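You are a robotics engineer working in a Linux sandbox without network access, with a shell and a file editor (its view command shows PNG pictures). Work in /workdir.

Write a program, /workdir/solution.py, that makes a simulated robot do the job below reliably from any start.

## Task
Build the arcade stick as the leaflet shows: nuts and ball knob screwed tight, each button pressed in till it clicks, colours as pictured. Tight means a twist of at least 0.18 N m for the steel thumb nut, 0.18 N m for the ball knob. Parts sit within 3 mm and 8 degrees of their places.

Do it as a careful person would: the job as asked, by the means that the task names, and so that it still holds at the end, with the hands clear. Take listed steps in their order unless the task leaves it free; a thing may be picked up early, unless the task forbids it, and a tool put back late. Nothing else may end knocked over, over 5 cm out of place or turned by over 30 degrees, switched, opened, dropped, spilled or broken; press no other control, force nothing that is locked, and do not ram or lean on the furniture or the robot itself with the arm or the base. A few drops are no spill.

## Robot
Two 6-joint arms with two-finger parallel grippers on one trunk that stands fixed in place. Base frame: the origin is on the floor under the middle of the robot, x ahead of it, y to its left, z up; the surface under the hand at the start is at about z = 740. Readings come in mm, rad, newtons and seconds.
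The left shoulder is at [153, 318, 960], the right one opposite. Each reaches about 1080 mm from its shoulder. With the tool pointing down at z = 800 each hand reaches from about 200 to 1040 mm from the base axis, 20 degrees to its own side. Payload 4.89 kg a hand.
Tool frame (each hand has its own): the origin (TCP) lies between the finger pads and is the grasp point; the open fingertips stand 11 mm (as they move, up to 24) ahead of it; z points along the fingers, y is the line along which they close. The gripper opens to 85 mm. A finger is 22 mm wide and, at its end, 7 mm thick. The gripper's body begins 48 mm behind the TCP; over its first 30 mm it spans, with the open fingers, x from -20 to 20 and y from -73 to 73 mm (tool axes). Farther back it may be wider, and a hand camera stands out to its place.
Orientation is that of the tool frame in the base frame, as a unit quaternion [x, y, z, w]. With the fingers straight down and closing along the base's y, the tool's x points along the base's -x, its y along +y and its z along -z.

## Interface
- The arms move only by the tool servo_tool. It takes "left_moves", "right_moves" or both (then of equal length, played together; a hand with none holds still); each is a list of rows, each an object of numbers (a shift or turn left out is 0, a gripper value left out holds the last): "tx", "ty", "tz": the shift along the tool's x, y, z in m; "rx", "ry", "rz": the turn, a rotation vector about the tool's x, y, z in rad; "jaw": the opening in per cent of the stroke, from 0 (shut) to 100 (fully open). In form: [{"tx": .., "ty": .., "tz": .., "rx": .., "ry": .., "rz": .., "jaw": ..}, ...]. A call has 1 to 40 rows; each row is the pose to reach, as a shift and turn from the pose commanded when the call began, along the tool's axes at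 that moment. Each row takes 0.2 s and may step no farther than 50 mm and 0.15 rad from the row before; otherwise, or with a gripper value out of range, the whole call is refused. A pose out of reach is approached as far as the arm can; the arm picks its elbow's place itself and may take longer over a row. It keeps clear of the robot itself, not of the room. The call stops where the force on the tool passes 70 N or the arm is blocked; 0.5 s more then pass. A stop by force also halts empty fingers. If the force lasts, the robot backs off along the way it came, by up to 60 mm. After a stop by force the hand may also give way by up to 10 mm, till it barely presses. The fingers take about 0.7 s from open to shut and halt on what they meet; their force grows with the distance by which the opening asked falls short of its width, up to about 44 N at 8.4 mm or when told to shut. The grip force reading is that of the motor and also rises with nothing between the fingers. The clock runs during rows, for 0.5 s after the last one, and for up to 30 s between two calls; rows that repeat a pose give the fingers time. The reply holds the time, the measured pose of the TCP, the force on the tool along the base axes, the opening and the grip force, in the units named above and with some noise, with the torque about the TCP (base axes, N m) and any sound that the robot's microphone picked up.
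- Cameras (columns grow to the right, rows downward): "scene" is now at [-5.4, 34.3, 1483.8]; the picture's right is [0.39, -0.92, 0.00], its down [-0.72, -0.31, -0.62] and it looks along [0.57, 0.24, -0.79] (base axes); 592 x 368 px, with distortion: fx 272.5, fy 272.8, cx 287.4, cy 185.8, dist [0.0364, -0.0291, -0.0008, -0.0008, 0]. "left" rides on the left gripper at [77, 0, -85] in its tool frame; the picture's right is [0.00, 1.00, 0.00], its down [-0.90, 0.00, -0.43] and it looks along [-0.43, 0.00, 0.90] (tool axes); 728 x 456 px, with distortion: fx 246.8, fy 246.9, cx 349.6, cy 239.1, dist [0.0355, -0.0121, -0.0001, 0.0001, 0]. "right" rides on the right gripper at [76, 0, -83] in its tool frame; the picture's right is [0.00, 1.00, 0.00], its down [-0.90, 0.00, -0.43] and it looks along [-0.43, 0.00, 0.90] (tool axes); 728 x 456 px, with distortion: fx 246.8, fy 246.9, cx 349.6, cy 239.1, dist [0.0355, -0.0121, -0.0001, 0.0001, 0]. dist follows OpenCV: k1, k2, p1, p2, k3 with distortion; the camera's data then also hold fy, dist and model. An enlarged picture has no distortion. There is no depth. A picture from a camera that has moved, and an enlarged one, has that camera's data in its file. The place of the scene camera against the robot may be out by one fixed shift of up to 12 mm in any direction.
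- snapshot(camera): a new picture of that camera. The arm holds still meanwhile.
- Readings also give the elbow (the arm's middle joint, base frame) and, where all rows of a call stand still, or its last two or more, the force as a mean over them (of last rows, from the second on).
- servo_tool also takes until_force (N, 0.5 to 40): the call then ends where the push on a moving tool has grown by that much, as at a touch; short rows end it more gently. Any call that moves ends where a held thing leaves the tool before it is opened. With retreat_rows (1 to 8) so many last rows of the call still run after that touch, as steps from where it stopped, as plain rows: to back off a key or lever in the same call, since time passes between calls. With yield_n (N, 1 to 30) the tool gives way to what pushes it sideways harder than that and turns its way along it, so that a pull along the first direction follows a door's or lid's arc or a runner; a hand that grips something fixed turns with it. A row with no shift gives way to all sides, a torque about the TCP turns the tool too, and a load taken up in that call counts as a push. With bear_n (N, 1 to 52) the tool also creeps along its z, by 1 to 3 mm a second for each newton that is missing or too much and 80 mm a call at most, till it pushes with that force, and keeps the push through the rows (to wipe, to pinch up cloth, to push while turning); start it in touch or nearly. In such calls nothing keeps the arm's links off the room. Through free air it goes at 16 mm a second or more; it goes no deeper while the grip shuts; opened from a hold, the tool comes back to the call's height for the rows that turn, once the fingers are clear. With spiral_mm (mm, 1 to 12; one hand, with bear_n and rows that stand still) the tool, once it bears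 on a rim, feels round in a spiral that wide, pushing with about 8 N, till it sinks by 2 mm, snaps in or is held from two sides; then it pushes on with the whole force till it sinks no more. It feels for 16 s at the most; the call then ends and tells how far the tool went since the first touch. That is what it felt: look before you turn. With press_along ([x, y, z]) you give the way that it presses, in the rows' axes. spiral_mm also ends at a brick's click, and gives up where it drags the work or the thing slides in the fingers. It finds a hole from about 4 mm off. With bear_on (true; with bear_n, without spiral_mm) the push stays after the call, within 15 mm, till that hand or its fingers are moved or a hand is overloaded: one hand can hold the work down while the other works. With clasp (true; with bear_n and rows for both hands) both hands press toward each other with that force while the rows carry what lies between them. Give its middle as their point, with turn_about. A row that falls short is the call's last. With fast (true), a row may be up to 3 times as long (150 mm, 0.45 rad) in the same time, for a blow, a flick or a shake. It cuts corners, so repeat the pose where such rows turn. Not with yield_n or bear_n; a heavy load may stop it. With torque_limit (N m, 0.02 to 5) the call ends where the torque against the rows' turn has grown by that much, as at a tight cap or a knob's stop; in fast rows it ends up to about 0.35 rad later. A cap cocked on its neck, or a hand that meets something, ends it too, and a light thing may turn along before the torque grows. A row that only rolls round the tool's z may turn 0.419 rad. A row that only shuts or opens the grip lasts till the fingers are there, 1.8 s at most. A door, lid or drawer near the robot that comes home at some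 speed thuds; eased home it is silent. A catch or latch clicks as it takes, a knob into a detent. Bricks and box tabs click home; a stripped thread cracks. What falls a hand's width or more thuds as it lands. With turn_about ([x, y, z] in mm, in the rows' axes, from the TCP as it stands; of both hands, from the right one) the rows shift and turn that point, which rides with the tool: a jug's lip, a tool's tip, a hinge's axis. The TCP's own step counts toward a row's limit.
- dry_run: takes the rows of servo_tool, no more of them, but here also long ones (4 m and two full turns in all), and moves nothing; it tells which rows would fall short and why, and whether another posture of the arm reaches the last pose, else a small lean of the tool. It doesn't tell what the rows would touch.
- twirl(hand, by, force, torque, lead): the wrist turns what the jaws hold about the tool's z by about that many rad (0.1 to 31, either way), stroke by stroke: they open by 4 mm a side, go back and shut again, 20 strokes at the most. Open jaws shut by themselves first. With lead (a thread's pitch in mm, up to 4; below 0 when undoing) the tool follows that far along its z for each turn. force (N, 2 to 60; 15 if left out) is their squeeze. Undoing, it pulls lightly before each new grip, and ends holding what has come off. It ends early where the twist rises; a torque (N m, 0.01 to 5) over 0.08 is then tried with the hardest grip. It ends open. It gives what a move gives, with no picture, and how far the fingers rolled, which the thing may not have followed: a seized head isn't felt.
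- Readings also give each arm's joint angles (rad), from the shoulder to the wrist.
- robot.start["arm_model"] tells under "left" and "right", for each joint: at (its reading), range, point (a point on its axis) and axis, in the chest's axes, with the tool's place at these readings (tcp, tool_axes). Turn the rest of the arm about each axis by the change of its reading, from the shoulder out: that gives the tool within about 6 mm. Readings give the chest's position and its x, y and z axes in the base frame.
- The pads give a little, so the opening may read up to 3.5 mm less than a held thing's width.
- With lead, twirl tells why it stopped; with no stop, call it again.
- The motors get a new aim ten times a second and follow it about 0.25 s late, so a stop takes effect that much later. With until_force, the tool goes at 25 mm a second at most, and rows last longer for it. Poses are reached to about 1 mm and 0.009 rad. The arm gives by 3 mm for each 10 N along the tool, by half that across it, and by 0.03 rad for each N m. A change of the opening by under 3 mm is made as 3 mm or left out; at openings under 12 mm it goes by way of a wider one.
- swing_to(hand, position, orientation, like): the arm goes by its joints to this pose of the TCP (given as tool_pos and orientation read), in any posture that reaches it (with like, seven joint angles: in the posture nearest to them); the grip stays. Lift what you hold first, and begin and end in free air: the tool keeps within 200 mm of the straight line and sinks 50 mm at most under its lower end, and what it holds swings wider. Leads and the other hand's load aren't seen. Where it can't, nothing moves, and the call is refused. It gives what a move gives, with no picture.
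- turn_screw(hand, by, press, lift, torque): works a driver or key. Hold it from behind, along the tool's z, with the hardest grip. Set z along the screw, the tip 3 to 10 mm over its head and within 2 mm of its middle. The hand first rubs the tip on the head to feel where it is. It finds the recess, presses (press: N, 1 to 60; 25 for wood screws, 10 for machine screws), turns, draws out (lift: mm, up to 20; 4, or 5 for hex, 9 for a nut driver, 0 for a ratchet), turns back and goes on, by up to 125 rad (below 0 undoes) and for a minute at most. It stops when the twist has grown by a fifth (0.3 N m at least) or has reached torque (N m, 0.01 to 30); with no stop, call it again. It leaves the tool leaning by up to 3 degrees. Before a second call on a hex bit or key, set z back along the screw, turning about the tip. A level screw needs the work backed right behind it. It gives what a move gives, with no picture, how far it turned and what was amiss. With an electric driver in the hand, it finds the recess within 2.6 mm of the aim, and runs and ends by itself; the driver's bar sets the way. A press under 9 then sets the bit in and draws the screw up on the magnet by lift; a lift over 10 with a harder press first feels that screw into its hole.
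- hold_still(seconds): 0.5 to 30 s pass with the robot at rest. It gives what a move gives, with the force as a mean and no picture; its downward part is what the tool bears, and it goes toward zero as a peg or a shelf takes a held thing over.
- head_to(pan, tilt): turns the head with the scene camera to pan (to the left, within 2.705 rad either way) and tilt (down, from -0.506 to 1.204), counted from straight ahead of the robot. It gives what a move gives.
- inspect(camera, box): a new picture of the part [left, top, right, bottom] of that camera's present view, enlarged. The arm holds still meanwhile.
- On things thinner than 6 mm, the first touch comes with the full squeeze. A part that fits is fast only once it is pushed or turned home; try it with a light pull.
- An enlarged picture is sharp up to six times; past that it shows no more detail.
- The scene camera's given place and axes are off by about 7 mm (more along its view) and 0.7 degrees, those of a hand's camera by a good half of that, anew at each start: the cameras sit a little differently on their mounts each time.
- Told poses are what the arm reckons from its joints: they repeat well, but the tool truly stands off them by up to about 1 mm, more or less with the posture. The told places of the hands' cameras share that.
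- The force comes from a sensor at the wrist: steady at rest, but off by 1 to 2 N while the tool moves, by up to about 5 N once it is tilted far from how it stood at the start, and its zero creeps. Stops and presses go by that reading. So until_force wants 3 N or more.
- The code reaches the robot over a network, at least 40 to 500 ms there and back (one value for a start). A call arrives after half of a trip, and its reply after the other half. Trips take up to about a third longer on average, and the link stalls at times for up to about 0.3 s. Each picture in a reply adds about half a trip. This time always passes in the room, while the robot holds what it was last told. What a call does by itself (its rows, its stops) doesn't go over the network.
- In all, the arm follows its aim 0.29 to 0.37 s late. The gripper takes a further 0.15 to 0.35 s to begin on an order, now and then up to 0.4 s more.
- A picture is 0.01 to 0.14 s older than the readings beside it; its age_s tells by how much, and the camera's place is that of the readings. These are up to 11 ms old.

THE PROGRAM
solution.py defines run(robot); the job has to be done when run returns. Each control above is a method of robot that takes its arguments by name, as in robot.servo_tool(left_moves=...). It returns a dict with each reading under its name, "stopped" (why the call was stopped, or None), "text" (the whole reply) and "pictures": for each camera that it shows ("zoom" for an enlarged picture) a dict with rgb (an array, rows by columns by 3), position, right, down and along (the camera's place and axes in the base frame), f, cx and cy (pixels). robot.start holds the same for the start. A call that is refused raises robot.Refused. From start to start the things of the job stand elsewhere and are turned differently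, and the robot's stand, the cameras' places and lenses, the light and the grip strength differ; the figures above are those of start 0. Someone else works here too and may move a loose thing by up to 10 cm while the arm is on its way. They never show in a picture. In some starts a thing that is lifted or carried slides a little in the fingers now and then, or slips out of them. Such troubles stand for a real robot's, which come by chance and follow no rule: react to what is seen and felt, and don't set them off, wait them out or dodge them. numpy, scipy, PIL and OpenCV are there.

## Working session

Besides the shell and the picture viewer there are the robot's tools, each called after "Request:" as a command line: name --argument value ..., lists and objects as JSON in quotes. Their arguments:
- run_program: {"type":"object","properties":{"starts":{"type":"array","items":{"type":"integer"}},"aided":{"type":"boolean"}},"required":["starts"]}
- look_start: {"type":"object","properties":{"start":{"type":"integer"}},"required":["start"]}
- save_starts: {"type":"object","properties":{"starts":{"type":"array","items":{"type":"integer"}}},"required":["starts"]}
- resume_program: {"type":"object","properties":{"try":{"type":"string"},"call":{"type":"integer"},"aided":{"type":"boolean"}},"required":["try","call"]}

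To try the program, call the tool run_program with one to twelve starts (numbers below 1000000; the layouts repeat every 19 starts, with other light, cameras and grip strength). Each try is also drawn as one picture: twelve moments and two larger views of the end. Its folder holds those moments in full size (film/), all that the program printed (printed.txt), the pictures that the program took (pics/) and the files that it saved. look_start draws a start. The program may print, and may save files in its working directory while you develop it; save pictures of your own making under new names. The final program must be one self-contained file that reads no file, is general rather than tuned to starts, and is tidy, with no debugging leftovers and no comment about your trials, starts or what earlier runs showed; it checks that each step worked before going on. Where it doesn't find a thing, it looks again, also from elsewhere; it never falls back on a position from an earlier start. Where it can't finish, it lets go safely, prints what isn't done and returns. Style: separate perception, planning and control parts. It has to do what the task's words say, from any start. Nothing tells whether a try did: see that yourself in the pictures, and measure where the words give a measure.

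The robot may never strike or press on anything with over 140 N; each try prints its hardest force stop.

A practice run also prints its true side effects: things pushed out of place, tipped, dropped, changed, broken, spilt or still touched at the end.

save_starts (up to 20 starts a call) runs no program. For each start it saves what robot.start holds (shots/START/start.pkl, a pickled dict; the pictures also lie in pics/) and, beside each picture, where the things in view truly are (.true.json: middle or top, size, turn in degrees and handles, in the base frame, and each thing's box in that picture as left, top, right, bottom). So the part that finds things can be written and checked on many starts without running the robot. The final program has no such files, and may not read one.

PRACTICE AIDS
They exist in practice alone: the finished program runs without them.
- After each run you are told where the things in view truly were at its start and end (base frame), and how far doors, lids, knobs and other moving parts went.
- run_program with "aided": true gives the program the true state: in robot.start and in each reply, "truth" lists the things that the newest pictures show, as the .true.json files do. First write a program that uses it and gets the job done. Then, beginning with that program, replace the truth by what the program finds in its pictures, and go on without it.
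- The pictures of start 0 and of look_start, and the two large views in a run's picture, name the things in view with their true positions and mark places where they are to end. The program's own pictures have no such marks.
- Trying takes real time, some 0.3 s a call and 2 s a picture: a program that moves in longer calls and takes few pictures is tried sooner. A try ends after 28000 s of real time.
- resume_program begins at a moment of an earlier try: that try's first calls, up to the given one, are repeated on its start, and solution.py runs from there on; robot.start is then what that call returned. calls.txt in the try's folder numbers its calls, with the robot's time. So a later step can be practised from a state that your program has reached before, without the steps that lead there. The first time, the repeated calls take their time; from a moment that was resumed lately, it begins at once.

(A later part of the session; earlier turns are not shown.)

Request:
run_program --starts '[0]' --aided true

```text
start 0: the program ran to its end; ended at 4 s after 9 calls; force stops 0; side effects: none; picture: runs/002_start0/film.png
truly, at the start (base frame, mm): arcade stick case middle [464.0, 452.0, 780.0], turned 12.0 degrees; lever unit middle [450.0, 671.0, 776.0], turned 89.0 degrees; shaft sleeve middle [747.0, 717.0, 767.0], turned 20.0 degrees; dust washer middle [607.0, 669.0, 765.0], turned -90.0 degrees; steel thumb nut middle [692.0, 789.0, 759.0], turned -143.0 degrees; steel thumb nut middle [519.0, 619.0, 759.0], turned 94.0 degrees; ball knob middle [730.0, 534.0, 768.0], turned 36.0 degrees; blue arcade button middle [646.0, 35.0, 766.0], turned 79.0 degrees; red arcade button middle [615.0, -30.0, 754.0], turned -8.0 degrees; yellow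 arcade button middle [633.0, 186.0, 766.0], turned 159.0 degrees; green arcade button middle [568.0, 195.0, 766.0], turned 117.0 degrees; green arcade button middle [519.0, -42.0, 754.0], turned -141.0 degrees; yellow arcade button middle [714.0, 115.0, 766.0], turned -11.0 degrees; red arcade button middle [707.0, 50.0, 766.0], turned 140.0 degrees; blue arcade button middle [458.0, 58.0, 756.0], turned -54.0 degrees; small white button middle [484.0, 196.0, 766.0], turned -96.0 degrees
truly, at the end (base frame, mm): arcade stick case middle [464.0, 452.0, 780.0], turned 12.0 degrees; lever unit middle [450.0, 671.0, 776.0], turned 89.0 degrees; shaft sleeve middle [747.0, 717.0, 767.0], turned 20.0 degrees; dust washer middle [607.0, 669.0, 765.0], turned -90.0 degrees; steel thumb nut middle [692.0, 789.0, 759.0], turned -143.0 degrees; steel thumb nut middle [519.0, 619.0, 759.0], turned 94.0 degrees; ball knob middle [730.0, 534.0, 768.0], turned 36.0 degrees; blue arcade button middle [646.0, 35.0, 766.0], turned 79.0 degrees; red arcade button middle [615.0, -30.0, 754.0], turned -8.0 degrees; yellow arcade button middle [633.0, 186.0, 766.0], turned 159.0 degrees; green arcade button middle [568.0, 195.0, 766.0], turned 117.0 degrees; green arcade button middle [519.0, -42.0, 754.0], turned -141.0 degrees; yellow arcade button middle [714.0, 115.0, 766.0], turned -11.0 degrees; red arcade button middle [707.0, 50.0, 766.0], turned 140.0 degrees; blue arcade button middle [458.0, 58.0, 756.0], turned -54.0 degrees; small white button middle [484.0, 196.0, 766.0], turned -96.0 degrees
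50.3]
right_orientation: [0.0, 1.0, 0.0, 0.001]
right_wrist_force: [-0.1, 0.5, 0.0]
right_ft_torque: [-0.05, -0.02, -0.02]
right_grip_width: 85.1
right_finger_force: 0.0
right_joint angles: [0.489, 0.365, 0.0, 1.372, 1.738, 1.571, 0.489]
right_elbow: [190.8, -342.1, 1357.1]
chest position: [0.1, 0.2, 960.0]
chest axes: [[1.0, 0.0, 0.0], [0.0, 1.0, 0.0], [0.0, 0.0, 1.0]]
head pan, tilt: [0.401, 0.906]
dict_keys([])
taken
{'position': array([ 528.4,  310.3, 1024.2]), 'right': array([0.0013, 1.    , 0.0028]), 'down': array([ 0.4921, -0.0032,  0.8705]), 'along': array([ 8.705e-01,  2.000e-04, -4.921e-01]), 'f': 512.8, 'cx': 363.1, 'cy': 285.9, 'age_s': 0.031} (453, 728, 3)
{'position': array([ 528.5,  310.3, 1024.2]), 'right': array([0.0015, 1.    , 0.0027]), 'down': array([ 0.4921, -0.0032,  0.8705]), 'along': array([ 8.705e-01,  1.000e-04, -4.921e-01]), 'f': 1027.2, 'cx': 711.0, 'cy': 572.8, 'age_s': 0.045} (453, 728, 3)
{'position': array([ 528.4,  310.3, 1024.3]), 'right': array([0.0015, 1.    , 0.0026]), 'down': array([ 0.4921, -0.0031,  0.8705]), 'along': array([ 0.8705,  0.    , -0.4921]), 'f': 1026.3, 'cx': 13.7, 'cy': 572.3, 'age_s': 0.024} (453, 728, 3)
{'position': array([ 528.4,  310.4, 1024.3]), 'right': array([0.0015, 1.    , 0.0026]), 'down': array([ 0.4921, -0.003 ,  0.8705]), 'along': array([ 0.8705,  0.    , -0.4921]), 'f': 1019.9, 'cx': 708.7, 'cy': 161.5, 'age_s': 0.048} (453, 728, 3)
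{'position': array([ 528.4,  310.4, 1024.3]), 'right': array([0.0015, 1.    , 0.0026]), 'down': array([ 0.4921, -0.0031,  0.8705]), 'along': array([ 0.8705,  0.    , -0.4921]), 'f': 1019.9, 'cx': 15.9, 'cy': 161.5, 'age_s': 0.027} (453, 728, 3)
clock: 3.5
left_tool_pos: [634.0, 309.8, 1007.8]
left_orientation: [0.001, 0.953, 0.002, 0.302]
left_wrist_force: [-1.1, -0.4, 0.0]
left_ft_torque: [-0.03, -0.12, 0.01]
left_grip_width: 85.1
left_finger_force: 0.1
left_joint angles: [-0.054, 0.079, 0.0, 2.136, 2.826, 1.543, -0.047]
left_elbow: [92.9, 415.0, 1384.0]
right_tool_pos: [561.0, -1.5, 1050.1]
right_orientation: [0.0, 1.0, 0.0, 0.001]
right_wrist_force: [-0.1, 0.1, 0.2]
right_ft_torque: [-0.01, -0.03, -0.01]
right_grip_width: 85.1
right_finger_force: 0.0
right_joint angles: [0.489, 0.365, 0.0, 1.372, 1.738, 1.571, 0.489]
right_elbow: [190.8, -342.1, 1357.1]
left joints allow a turn about the tool's z of: [2.967, -2.967]
chest position: [0.1, 0.2, 960.0]
chest axes: [[1.0, 0.0, 0.0], [0.0, 1.0, 0.0], [0.0, 0.0, 1.0]]
head pan, tilt: [0.401, 0.906]
dict_keys([])
```

```bash
cd /workdir; ls -R runs/002_start0; cat runs/002_start0/calls.txt; head -c 2500 runs/002_start0/printed.txt
```

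```text
runs/002_start0:
calls.txt
film
film.png
pics
printed.txt
solution.py

runs/002_start0/film:
00_0s.png
01_0s.png
02_0s.png
03_0s.png
04_0s.png
05_0s.png
06_4s.png
07_4s.png
08_4s.png
09_4s.png
10_4s.png
11_4s.png

runs/002_start0/pics:
000_left.json
000_left.png
000_right.json
000_right.png
000_scene.json
000_scene.png
001_zoom.json
001_zoom.png
003_left.json
003_left.png
004_zoom.json
004_zoom.png
005_zoom.json
005_zoom.png
006_zoom.json
006_zoom.png
007_zoom.json
007_zoom.png
008_zoom.json
008_zoom.png
1 0.1 s inspect
2 2.1 s swing_to
3 2.2 s snapshot
4 2.3 s inspect
5 2.4 s inspect
6 2.4 s inspect
7 2.5 s inspect
8 2.6 s inspect
9 3.5 s servo_tool
dict_keys(['stopped', 'text', 'clock', 'left_tool_pos', 'left_orientation', 'left_wrist_force', 'left_ft_torque', 'left_grip_width', 'left_finger_force', 'left_joint angles', 'left_elbow', 'right_tool_pos', 'right_orientation', 'right_wrist_force', 'right_ft_torque', 'right_grip_width', 'right_finger_force', 'right_joint angles', 'right_elbow', 'chest position', 'chest axes', 'head pan, tilt', 'truth', 'pictures', 'arm_model'])
[{'name': 'arcade stick case', 'centre': [464.0, 452.0, 780.0], 'size': [300.0, 192.0, 66.0], 'yaw': 12.0, 'tilt': 3, 'foot_top_z': [739.0, 822.0]}, {'name': 'lever unit', 'centre': [450.0, 671.0, 776.0], 'size': [54.0, 120.0, 72.0], 'yaw': 89.0, 'tilt': 0, 'foot_top_z': [740.0, 812.0]}, {'name': 'shaft sleeve', 'centre': [747.0, 717.0, 767.0], 'size': [15.0, 14.0, 30.0], 'yaw': 20.0, 'tilt': 0, 'foot_top_z': [752.0, 781.0]}, {'name': 'dust washer', 'centre': [607.0, 669.0, 765.0], 'size': [40.0, 40.0, 3.0], 'yaw': -90.0, 'tilt': 0, 'foot_top_z': [764.0, 767.0]}, {'name': 'steel thumb nut', 'centre': [692.0, 789.0, 759.0], 'size': [26.0, 26.0, 15.0], 'yaw': -143.0, 'tilt': 0, 'foot_top_z': [752.0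, 767.0]}, {'name': 'steel thumb nut', 'centre': [519.0, 619.0, 759.0], 'size': [26.0, 26.0, 15.0], 'yaw': 94.0, 'tilt': 0, 'foot_top_z': [752.0, 767.0]}, {'name': 'ball knob', 'centre': [730.0, 534.0, 768.0], 'size': [35.0, 35.0, 32.0], 'yaw': 36.0, 'tilt': 0, 'foot_top_z': [752.0, 784.0]}, {'name': 'blue arcade button', 'centre': [646.0, 35.0, 766.0], 'size': [33.0, 33.0, 29.0], 'yaw': 79.0, 'tilt': 0, 'foot_top_z': [752.0, 781.0]}, {'name': 'red arcade button', 'centre': [615.0, -30.0, 754.0], 'size': [33.0, 33.0, 29.0], 'yaw': -8.0, 'tilt': 0, 'foot_top_z': [740.0, 769.0]}, {'name': 'yellow arcade button', 'centre': [633.0, 186.0, 766.0], 'size': [33.0, 33.0, 29.0], 'yaw': 159.0, 'tilt': 0, 'foot_top_z': [752.0, 781.0]}, {'name': 'green arcade button', 'centre': [568.0, 195.0, 766.0], 'size': [33.0, 33.0, 29.0], 'yaw': 117.0, 'tilt': 0, 'foot_top_z': [752.0, 781.0]}, {'name': 'green arcade button', 'centre': [519.0, -42.0, 754.0], 'size': [33.0, 33.0, 29.0], 'yaw': -141.0, 'tilt': 0, 'foot_top_z': [740.0, 769.0]}, {'name': 'yellow arcade button', 'centre': [714.0, 115.0, 766.0], 'size': [33.0, 33.0, 29.0], 'yaw': -11.0, 'tilt': 0, 'foot_top_z': [752.0, 781.0]}, {'name': 'red arcade button', 'centre': [707.0, 50.0, 766.0], 'size': [33.0, 33.0, 29.0], 'yaw': 140.0, 'tilt': 0, 'foot_top_z': [752.0, 781.0]}, {'name': 'blue arcade button', 'c
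```

View /workdir/runs/002_start0/film.png

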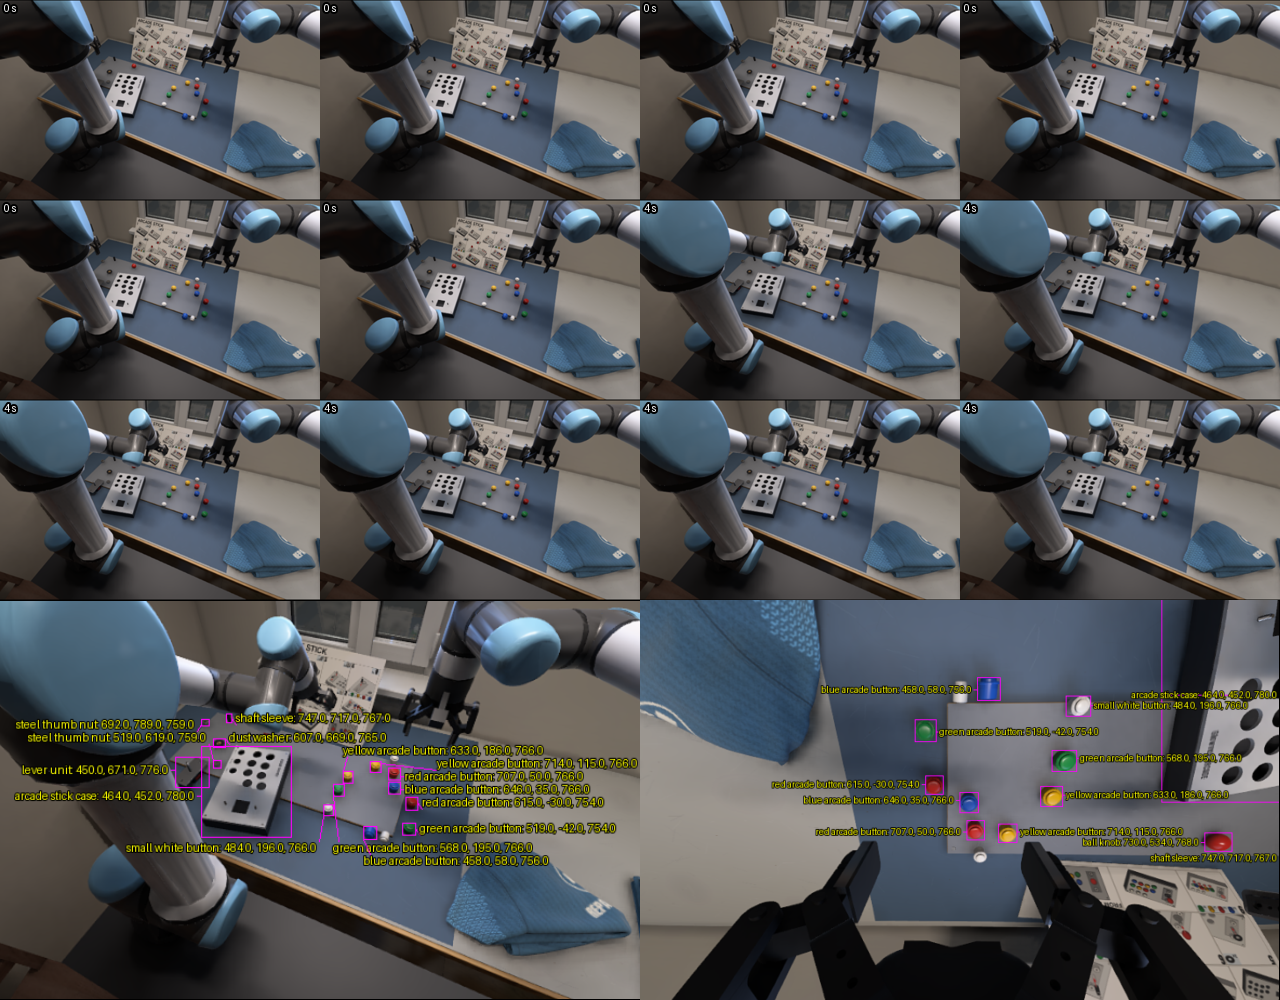

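View /workdir/runs/002_start0/pics/004_zoom.png

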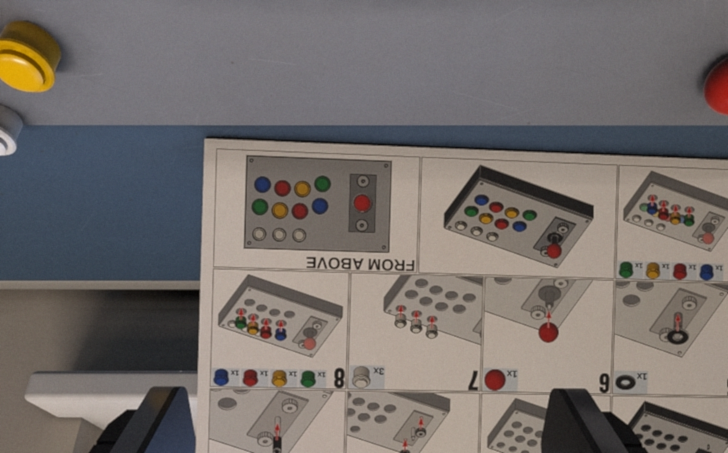

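```bash
cd /workdir; python3 -c "
from PIL import Image
im=Image.new('RGB',(728*2,453*2))
for i in range(4):
    im.paste(Image.open(f'runs/002_start0/pics/00{5+i}_zoom.png'),(728*(i%2),453*(i//2)))
im.save('tmp/a.png')
"
```

```text
(no output)
```

View /workdir/tmp/a.png

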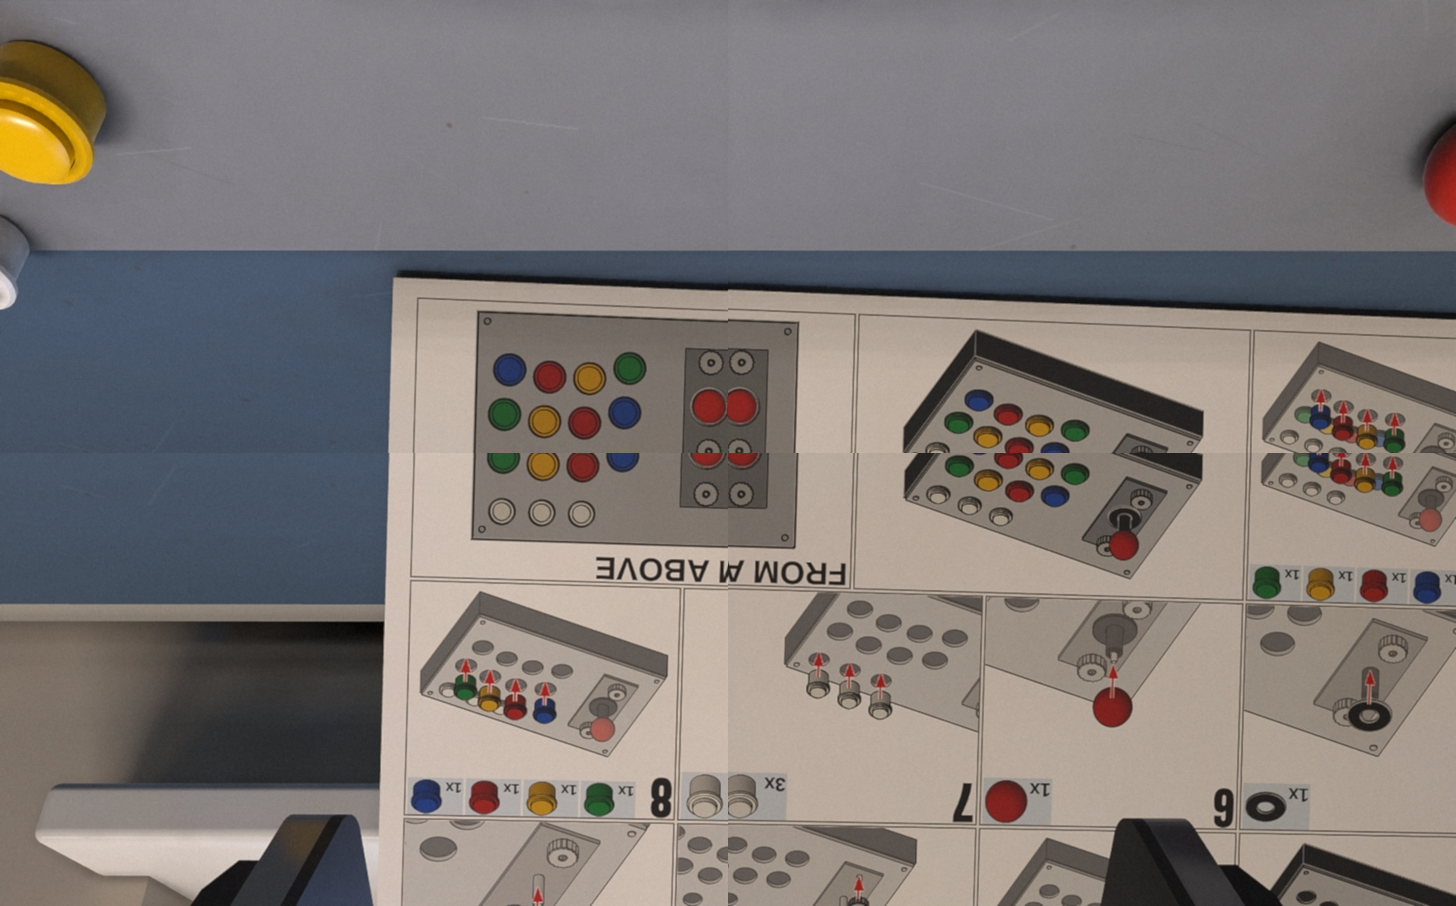

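```bash
cd /workdir; cat > solution.py <<'E'
import numpy as np, cv2, pickle
from scipy.spatial.transform import Rotation as Rot
def proj(p,X):
    d=np.asarray(X,float)-p['position']
    z=d@p['along']; return np.array([p['cx']+p['f']*(d@p['right'])/z,p['cy']+p['f']*(d@p['down'])/z]),z
def run(robot):
    T=robot.start['truth']
    w=[t for t in T if t['name']=='dust washer']
    w=np.array(w[0]['centre']) if w else np.array([670,670,765.])
    R=Rot.from_quat([0,1,0,0])
    Rt=Rot.from_euler('y',-52,degrees=True)*R
    r=robot.swing_to(hand='left',position=[w[0]+20,w[1]-290,980],orientation=list(Rt.as_quat()))
    r=robot.snapshot(camera='left')
    for box in ([130,60,580,340],[160,90,360,215],[340,90,540,215],[160,200,360,325],[340,200,540,325]):
        r=robot.inspect(camera='left', box=box)
E
```

```text
(no output)
```

Request:
run_program --starts '[2,8]' --aided true

```text
start 2: the program ran to its end; ended at 5 s after 7 calls; force stops 0; side effects: none; picture: runs/003_start2/film.png
truly, at the start (base frame, mm): arcade stick case middle [611.0, 394.0, 785.0], turned -90.0 degrees; lever unit middle [753.0, 716.0, 788.0], turned 4.0 degrees; shaft sleeve middle [633.0, 804.0, 755.0], turned 82.0 degrees; dust washer middle [621.0, 669.0, 765.0], turned -90.0 degrees; steel thumb nut middle [480.0, 533.0, 752.0], turned -57.0 degrees; steel thumb nut middle [583.0, 773.0, 759.0], turned -99.0 degrees; ball knob middle [498.0, 729.0, 768.0], turned 37.0 degrees; blue arcade button middle [594.0, 69.0, 766.0], turned 165.0 degrees; red arcade button middle [451.0, 319.0, 754.0], turned -10.0 degrees; yellow arcade button middle [740.0, -40.0, 754.0], turned 6.0 degrees; green arcade button middle [519.0, 104.0, 766.0], turned -119.0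 degrees; green arcade button middle [731.0, 516.0, 766.0], turned -159.0 degrees; yellow arcade button middle [468.0, 121.0, 754.0], turned -17.0 degrees; red arcade button middle [528.0, 213.0, 766.0], turned -88.0 degrees; blue arcade button middle [474.0, -17.0, 754.0], turned 129.0 degrees; small white button middle [586.0, 180.0, 766.0], turned -95.0 degrees
truly, at the end (base frame, mm): arcade stick case middle [611.0, 394.0, 785.0], turned -90.0 degrees; lever unit middle [753.0, 716.0, 788.0], turned 4.0 degrees; dust washer middle [621.0, 669.0, 765.0], turned -90.0 degrees; steel thumb nut middle [480.0, 533.0, 752.0], turned -57.0 degrees; blue arcade button middle [594.0, 69.0, 766.0], turned 165.0 degrees; red arcade button middle [451.0, 319.0, 754.0], turned -10.0 degrees; yellow arcade button middle [740.0, -40.0, 754.0], turned 6.0 degrees; green arcade button middle [519.0, 104.0, 766.0], turned -119.0 degrees; green arcade button middle [731.0, 516.0, 766.0], turned -159.0 degrees; yellow arcade button middle [468.0, 121.0, 754.0], turned -17.0 degrees; red arcade button middle [528.0, 213.0, 766.0], turned -88.0 degrees; blue arcade button middle [474.0, -17.0, 754.0], turned 129.0 degrees; small white button middle [586.0, 180.0, 766.0], turned -95.0 degrees; small white button middle [538.0, 12.0, 766.0], turned 35.0 degrees; small white button middle [664.0, -2.0, 766.0], turned -14.0 degrees; grey job board middle [641.0, 394.0, 754.0], turned -90.0 degrees

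start 8: the program ran to its end; ended at 3 s after 7 calls; force stops 0; side effects: none; picture: runs/003_start8/film.png
truly, at the start (base frame, mm): arcade stick case middle [761.0, 344.0, 785.0], turned -90.0 degrees; lever unit middle [930.0, 604.0, 788.0], turned -95.0 degrees; shaft sleeve middle [889.0, 761.0, 755.0], turned 75.0 degrees; dust washer middle [771.0, 619.0, 765.0], turned -90.0 degrees; steel thumb nut middle [873.0, 728.0, 759.0], turned -117.0 degrees; steel thumb nut middle [898.0, 419.0, 759.0], turned 125.0 degrees; ball knob middle [777.0, 806.0, 756.0], turned -74.0 degrees; blue arcade button middle [617.0, 91.0, 754.0], turned -119.0 degrees; red arcade button middle [910.0, 45.0, 766.0], turned 151.0 degrees; yellow arcade button middle [671.0, 122.0, 766.0], turned -176.0 degrees; green arcade button middle [867.0, -37.0, 766.0], turned -80.0 degrees; green arcade button middle [612.0, 331.0, 756.0], turned -88.0 degrees; yellow arcade button middle [748.0, -79.0, 754.0], turned -61.0 degrees; red arcade button middle [698.0, 170.0, 766.0], turned -91.0 degrees; blue arcade button middle [616.0, 261.0, 759.0], turned -112.0 degrees; small white button middle [781.0, 179.0, 766.0], turned 175.0 degrees
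truly, at the end (base frame, mm): arcade stick case middle [761.0, 344.0, 785.0], turned -90.0 degrees; lever unit middle [930.0, 604.0, 788.0], turned -95.0 degrees; dust washer middle [771.0, 619.0, 765.0], turned -90.0 degrees; steel thumb nut middle [873.0, 728.0, 759.0], turned -117.0 degrees; steel thumb nut middle [898.0, 419.0, 759.0], turned 125.0 degrees; blue arcade button middle [617.0, 91.0, 754.0], turned -119.0 degrees; red arcade button middle [910.0, 45.0, 766.0], turned 151.0 degrees; yellow arcade button middle [671.0, 122.0, 766.0], turned -176.0 degrees; green arcade button middle [867.0, -37.0, 766.0], turned -80.0 degrees; green arcade button middle [612.0, 331.0, 756.0], turned -88.0 degrees; yellow arcade button middle [748.0, -79.0, 754.0], turned -61.0 degrees; red arcade button middle [698.0, 170.0, 766.0], turned -91.0 degrees; blue arcade button middle [616.0, 261.0, 759.0], turned -112.0 degrees; small white button middle [781.0, 179.0, 766.0], turned 175.0 degrees; small white button middle [680.0, -70.0, 754.0], turned -77.0 degrees; small white button middle [605.0, -33.0, 753.0], turned 92.0 degrees
```

```bash
cd /workdir; python3 -c "
from PIL import Image
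im=Image.new('RGB',(728*2,453))
for i,s in enumerate([2,8]):
    im.paste(Image.open(f'runs/003_start{s}/pics/003_zoom.png').rotate(180),(728*i,0))
im.save('tmp/a.png')
im=Image.new('RGB',(728*2,453*2))
for i in range(4):
    im.paste(Image.open(f'runs/003_start2/pics/00{4+i}_zoom.png'),(728*(i%2),453*(i//2)))
im.rotate(180).save('tmp/b.png')
"
```

```text
(no output)
```

View /workdir/tmp/a.png

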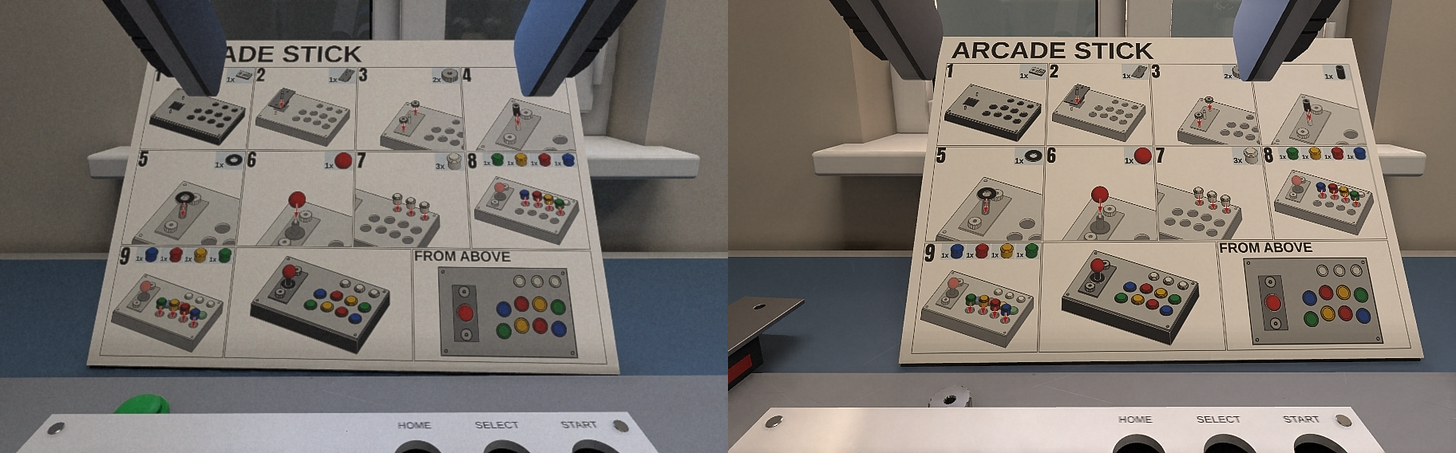

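View /workdir/tmp/b.png

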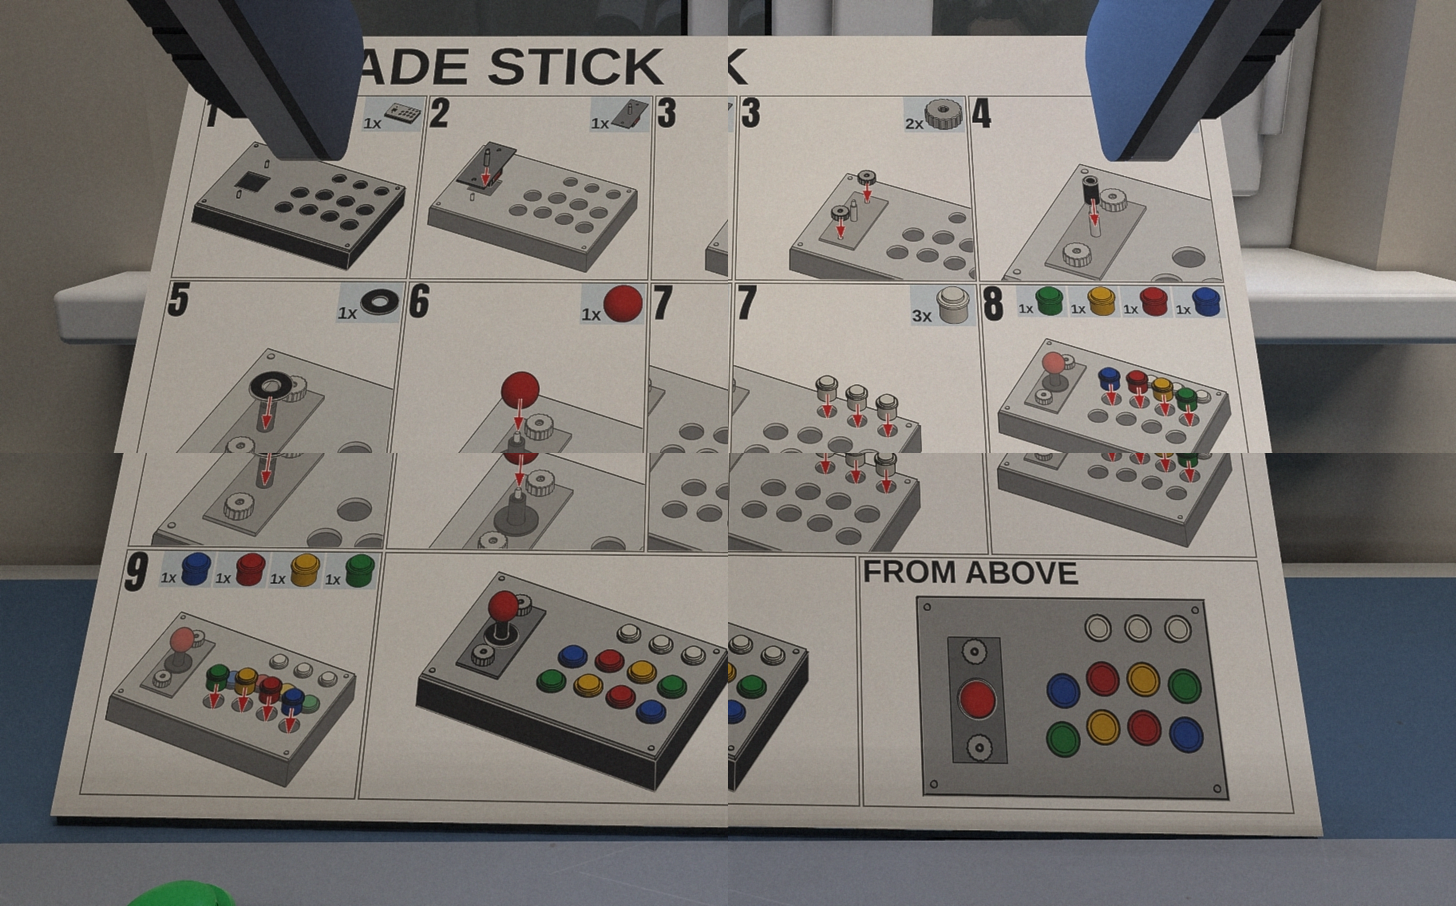

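```bash
cd /workdir; mkdir -p exp; cat > exp/base.py <<'E'
import numpy as np, cv2, pickle, time
from scipy.spatial.transform import Rotation as Rot
np.set_printoptions(precision=2,suppress=True,linewidth=160)
def unit(v): v=np.asarray(v,float); return v/np.linalg.norm(v)
DOWN=np.diag([-1.,1,-1])
def ori(yaw=0,pitch=0,roll=0):
    "pitch>0: fingers lean forward (away from the camera side), degrees"
    return Rot.from_euler('z',yaw,degrees=True).as_matrix()@Rot.from_euler('y',-pitch,degrees=True).as_matrix()@Rot.from_euler('x',roll,degrees=True).as_matrix()@DOWN
CAM_P=np.array([76.5,0,-84]); CAM_A=unit([-0.43,0,0.9])
def proj(p,X):
    d=np.asarray(X,float)-p['position']
    z=d@p['along']; return np.array([p['cx']+p['f']*(d@p['right'])/z,p['cy']+p['f']*(d@p['down'])/z]),z
LOG=[]
class Arm:
    def __init__(s,robot,name):
        s.robot=robot; s.name=name; s.take(robot.start)
    def take(s,r):
        if s.name+'_tool_pos' in r:
            s.r=r; s.p=np.array(r[s.name+'_tool_pos'],float); s.R=Rot.from_quat(r[s.name+'_orientation']).as_matrix()
            s.w=r[s.name+'_grip_width']; s.F=np.array(r[s.name+'_wrist_force']); s.T=np.array(r[s.name+'_ft_torque']); s.q=np.array(r[s.name+'_joint angles'])
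        return r
    def rows(s,p,R,jaw=None,step=40,astep=0.14):
        t=s.R.T@(np.asarray(p,float)-s.p); rv=Rot.from_matrix(s.R.T@R).as_rotvec()
        n=int(max(1,np.ceil(np.linalg.norm(t)/step),np.ceil(np.linalg.norm(rv)/astep)))
        out=[]
        for i in range(1,n+1):
            a=t*i/n/1000; b=rv*i/n
            d=dict(tx=a[0],ty=a[1],tz=a[2],rx=b[0],ry=b[1],rz=b[2])
            if jaw is not None: d['jaw']=jaw/85*100
            out.append({k:float(v) for k,v in d.items()})
        return out
    def servo(s,rows,**kw):
        return s.take(s.robot.servo_tool(**{s.name+'_moves':rows},**kw))
    def move(s,p,R=None,jaw=None,step=40,hold=0,**kw):
        R=s.R if R is None else R
        rows=s.rows(p,R,jaw,step)
        r=s.servo(rows+[rows[-1]]*hold,**kw)
        return r
    def jaw(s,w):
        return s.servo([{'jaw':float(w/85*100)}])
    def swing(s,p,R):
        return s.take(s.robot.swing_to(hand=s.name,position=[float(x) for x in p],orientation=[float(x) for x in Rot.from_matrix(R).as_quat()]))
    def aim(s,X,R,dist):
        return np.asarray(X,float)-R@CAM_A*dist-R@CAM_P
    def log(s,r,tag):
        for k,p in r['pictures'].items():
            LOG.append(dict(tag=tag,hand=s.name,pic=p,p=s.p.copy(),R=s.R.copy(),q=s.q.copy(),w=s.w,truth=r.get('truth')))
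            return p
    def snap(s,tag=''):
        return s.log(s.robot.snapshot(camera=s.name),tag)
    def zoom(s,X,half,tag=''):
        c=s.p+s.R@CAM_P; d=s.R.T@(np.asarray(X,float)-c)
        al=d@CAM_A; dn=d@unit([-0.9,0,-0.43]); P=s.robot.start['pictures'].get(s.name) or dict(cx=355,cy=235,f=247)
        u=P['cx']+P['f']*d[1]/al; v=P['cy']+P['f']*dn/al; h=max(38,P['f']*half/al); w=h*1.6
        u=np.clip(u,w,728-w); v=np.clip(v,h,456-h)
        return s.log(s.robot.inspect(camera=s.name,box=[int(u-w),int(v-h),int(u+w),int(v+h)]),tag)
    def show(s,tag,r=None):
        r=r or s.r
        extra=[l for l in r['text'].split('\n') if not l.startswith(('left_','right_','chest','head','clock'))]
        print(tag,'t',r.get('clock'),'p',s.p,'F',s.F,'T',s.T,'w',s.w,'ff',r.get(s.name+'_finger_force'),'stop',r['stopped'],extra)
def save():
    pickle.dump(LOG,open('log.pkl','wb'))
def find(T,name,i=0):
    l=[t for t in T if name in t['name']]
    return l[i] if len(l)>i else None
E
cat > exp/e1.py <<'E'
def run(robot):
    T=robot.start['truth']
    L=Arm(robot,'left'); Rr=Arm(robot,'right')
    Rr.move([450,-300,1050])
    for name,half in (('lever',60),('nut',22),('sleeve',22),('washer',28),('ball',28),('case',130)):
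        t=find(T,name); X=np.array(t['centre'])
        for yaw,pitch in ((0,-25),(0,35),(-80,35)):
            R=ori(yaw,pitch)
            p=L.aim(X,R,190 if name!='case' else 300)
            if p[2]<850: p=L.aim(X,R,280)
            L.move([L.p[0],L.p[1],max(L.p[2],930)])
            L.move([p[0],p[1],max(p[2],930)],R); L.move(p,R); print(name,p,L.p, L.r['stopped'])
            L.zoom(X,half,name)
    save()
E
cat exp/base.py exp/e1.py > solution.py
```

```text
(no output)
```

Request:
run_program --starts '[0]' --aided true

```text
start 0: the program ran to its end; ended at 86 s after 73 calls; force stops 0; side effects: none; picture: runs/004_start0/film.png
truly, at the start (base frame, mm): arcade stick case middle [464.0, 452.0, 780.0], turned 12.0 degrees; lever unit middle [450.0, 671.0, 776.0], turned 89.0 degrees; shaft sleeve middle [747.0, 717.0, 767.0], turned 20.0 degrees; dust washer middle [607.0, 669.0, 765.0], turned -90.0 degrees; steel thumb nut middle [692.0, 789.0, 759.0], turned -143.0 degrees; steel thumb nut middle [519.0, 619.0, 759.0], turned 94.0 degrees; ball knob middle [730.0, 534.0, 768.0], turned 36.0 degrees; blue arcade button middle [646.0, 35.0, 766.0], turned 79.0 degrees; red arcade button middle [615.0, -30.0, 754.0], turned -8.0 degrees; yellow arcade button middle [633.0, 186.0, 766.0], turned 159.0 degrees; green arcade button middle [568.0, 195.0, 766.0], turned 117.0 degrees; green arcade button middle [519.0, -42.0, 754.0], turned -141.0 degrees; yellow arcade button middle [714.0, 115.0, 766.0], turned -11.0 degrees; red arcade button middle [707.0, 50.0, 766.0], turned 140.0 degrees; blue arcade button middle [458.0, 58.0, 756.0], turned -54.0 degrees; small white button middle [484.0, 196.0, 766.0], turned -96.0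 degrees
truly, at the end (base frame, mm): arcade stick case middle [464.0, 452.0, 780.0], turned 12.0 degrees; lever unit middle [450.0, 671.0, 776.0], turned 89.0 degrees; shaft sleeve middle [747.0, 717.0, 767.0], turned 20.0 degrees; dust washer middle [607.0, 669.0, 765.0], turned -90.0 degrees; steel thumb nut middle [692.0, 789.0, 759.0], turned -143.0 degrees; steel thumb nut middle [519.0, 619.0, 759.0], turned 94.0 degrees; ball knob middle [730.0, 534.0, 768.0], turned 36.0 degrees; blue arcade button middle [646.0, 35.0, 766.0], turned 79.0 degrees; red arcade button middle [615.0, -30.0, 754.0], turned -8.0 degrees; yellow arcade button middle [633.0, 186.0, 766.0], turned 159.0 degrees; green arcade button middle [568.0, 195.0, 766.0], turned 117.0 degrees; green arcade button middle [519.0, -42.0, 754.0], turned -141.0 degrees; yellow arcade button middle [714.0, 115.0, 766.0], turned -11.0 degrees; red arcade button middle [707.0, 50.0, 766.0], turned 140.0 degrees; blue arcade button middle [458.0, 58.0, 756.0], turned -54.0 degrees; small white button middle [484.0, 196.0, 766.0], turned -96.0 degrees
lever [482.05 671.   857.53] [481.4 672.  856.8] None
lever [317.06 671.   888.79] [317.  670.2 888.5] None
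lever [426.91 801.92 888.79] [426.5 801.8 889.1] None
nut [723.21 789.   930.53] [722.5 788.7 930.8] None
nut [559.06 789.   871.79] [558.9 788.3 872.3] None
nut [668.91 919.92 871.79] [625.3 847.  929.1] stopped in row 3 (left hand): the arm was blocked; the commanded pose is now the measured one
sleeve [778.21 717.   938.53] [777.8 717.3 938.2] None
sleeve [614.06 717.   879.79] [614.8 716.3 880. ] None
sleeve [723.91 847.92 879.79] [703.7 803.7 927.8] stopped in row 3 (left hand): the arm was blocked (forearm on something outside); the commanded pose is now the measured one
washer [638.21 669.   936.53] [637.7 668.7 936.5] None
washer [474.06 669.   877.79] [474.7 669.6 878.6] None
washer [583.91 799.92 877.79] [583.8 800.3 878.2] None
ball [761.21 534.   939.53] [761.7 534.4 939.5] None
ball [597.06 534.   880.79] [597.  533.9 880.2] None
ball [706.91 664.92 880.79] [707.2 664.8 880.9] None
case [495.02 452.   971.53] [495.5 451.1 971.8] None
case [313.64 452.   902.63] [349.1 452.1 937.7] None
case [437.89 600.07 902.63] [437.4 600.  903.5] None
```

```bash
cd /workdir; cat > mont.py <<'E'
import sys,glob
from PIL import Image, ImageDraw
def mont(files,out,cols=3,w=500,rot=False):
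    ims=[Image.open(f).convert('RGB') for f in files]
    h=int(w*456/728); rows=(len(ims)+cols-1)//cols
    M=Image.new('RGB',(w*cols,h*rows))
    for i,(im,f) in enumerate(zip(ims,files)):
        if rot: im=im.rotate(180)
        im.thumbnail((w,h),Image.LANCZOS); ImageDraw.Draw(im).text((3,3),f.split('/')[-1][:-4],fill=(255,255,0))
        M.paste(im,(w*(i%cols),h*(i//cols)))
    M.save(out)
if __name__=='__main__':
    import argparse
    a=argparse.ArgumentParser(); a.add_argument('files',nargs='+'); a.add_argument('-o',default='tmp/a.png'); a.add_argument('-c',type=int,default=3); a.add_argument('-w',type=int,default=500); a.add_argument('-r',action='store_true')
    a=a.parse_args(); mont(a.files,a.o,a.c,a.w,a.r)
E
ls runs/004_start0; F=(runs/004_start0/pics/*zoom.png); python3 mont.py ${F[@]:0:9} -r -o tmp/a.png;  python3 mont.py ${F[@]:9:9} -r -o tmp/b.png
```

```text
calls.txt
film
film.png
log.pkl
pics
printed.txt
solution.py
```

View /workdir/tmp/a.png

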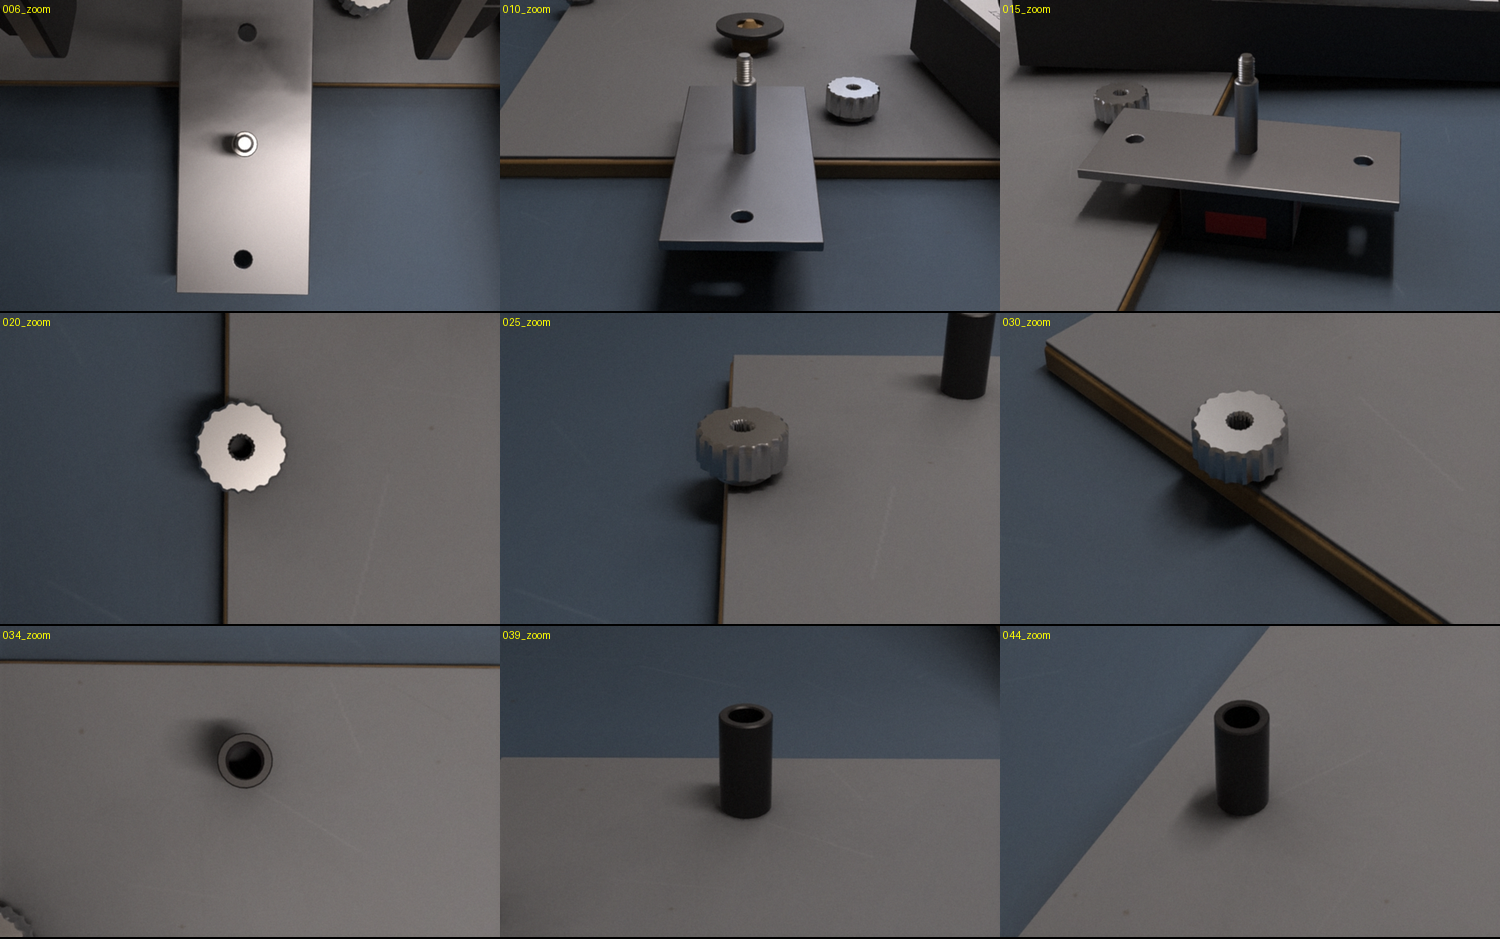

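View /workdir/tmp/b.png

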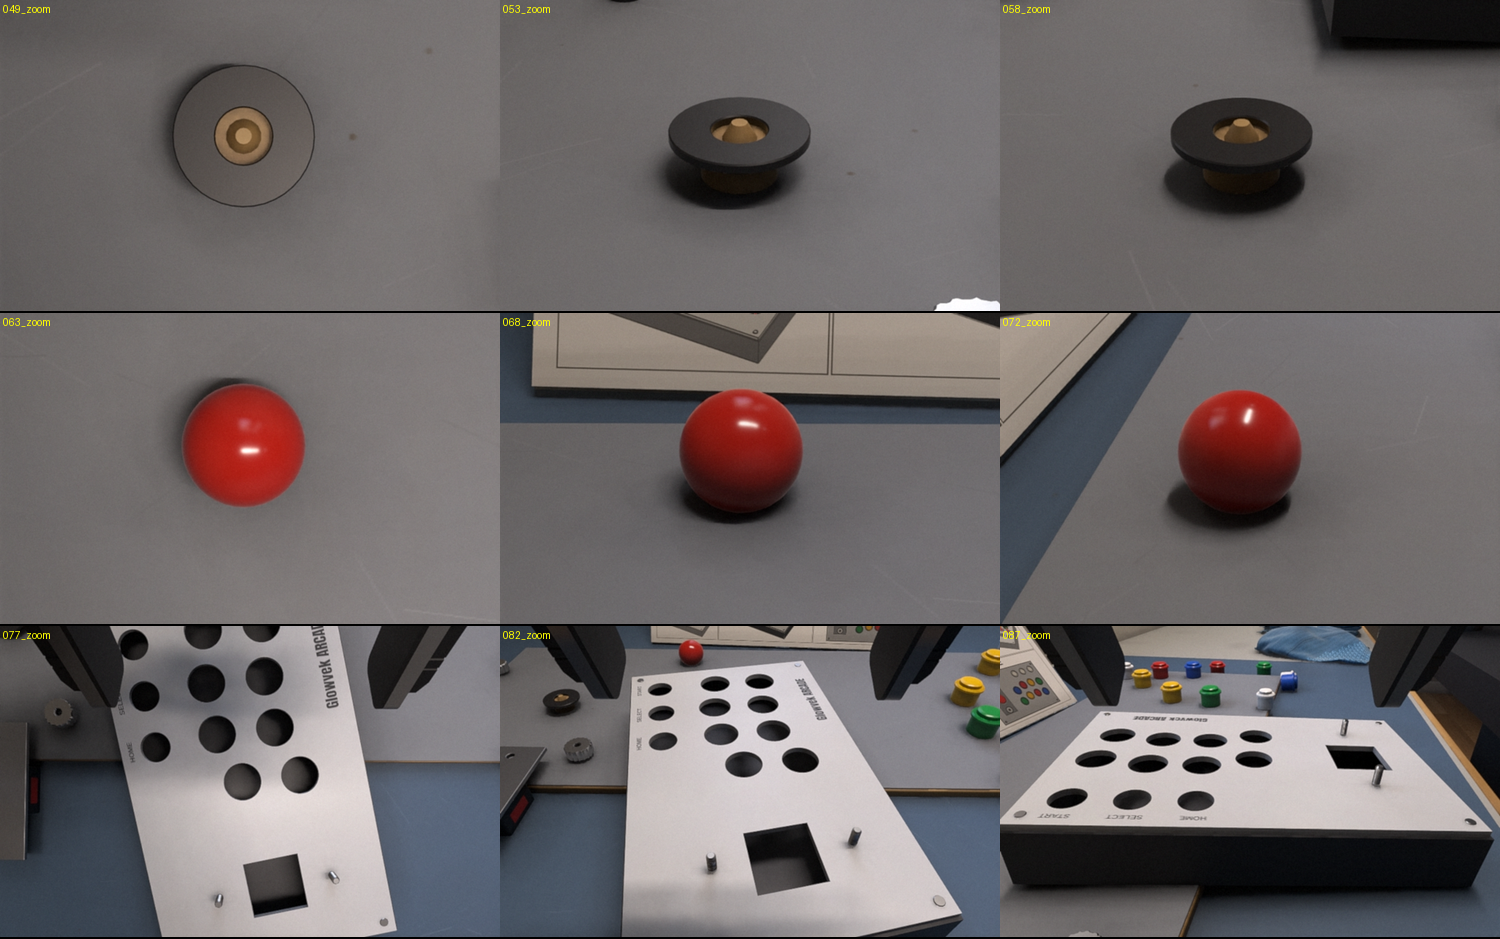

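```bash
cd /workdir; cat > exp/e2.py <<'E'
def run(robot):
    T=robot.start['truth']
    L=Arm(robot,'left'); Rr=Arm(robot,'right')
    Rr.move([450,-400,1050])
    todo=[t for t in T if t['tilt']>10]
    if len(todo)<3: todo+=[t for t in T if 'white' in t['name']][:1]
    for t in todo:
        X=np.array(t['centre']); name=t['name']; half=60 if 'lever' in name else 30
        for yaw,pitch in ((0,0),(0,30),(70,20)):
            R=ori(yaw,pitch)
            p=L.aim(X,R,200)
            if pitch==0: p=X+[60,0,110]
            if p[2]<870: p=L.aim(X,R,260)
            L.move([L.p[0],L.p[1],max(L.p[2],930)])
            L.move([p[0],p[1],max(p[2],930)],R); L.move(p,R)
            if L.r['stopped']: print(name,p,L.p, L.r['stopped'])
            L.zoom(X,half,name)
    save()
E
cat exp/base.py exp/e2.py > solution.py
```

```text
(no output)
```

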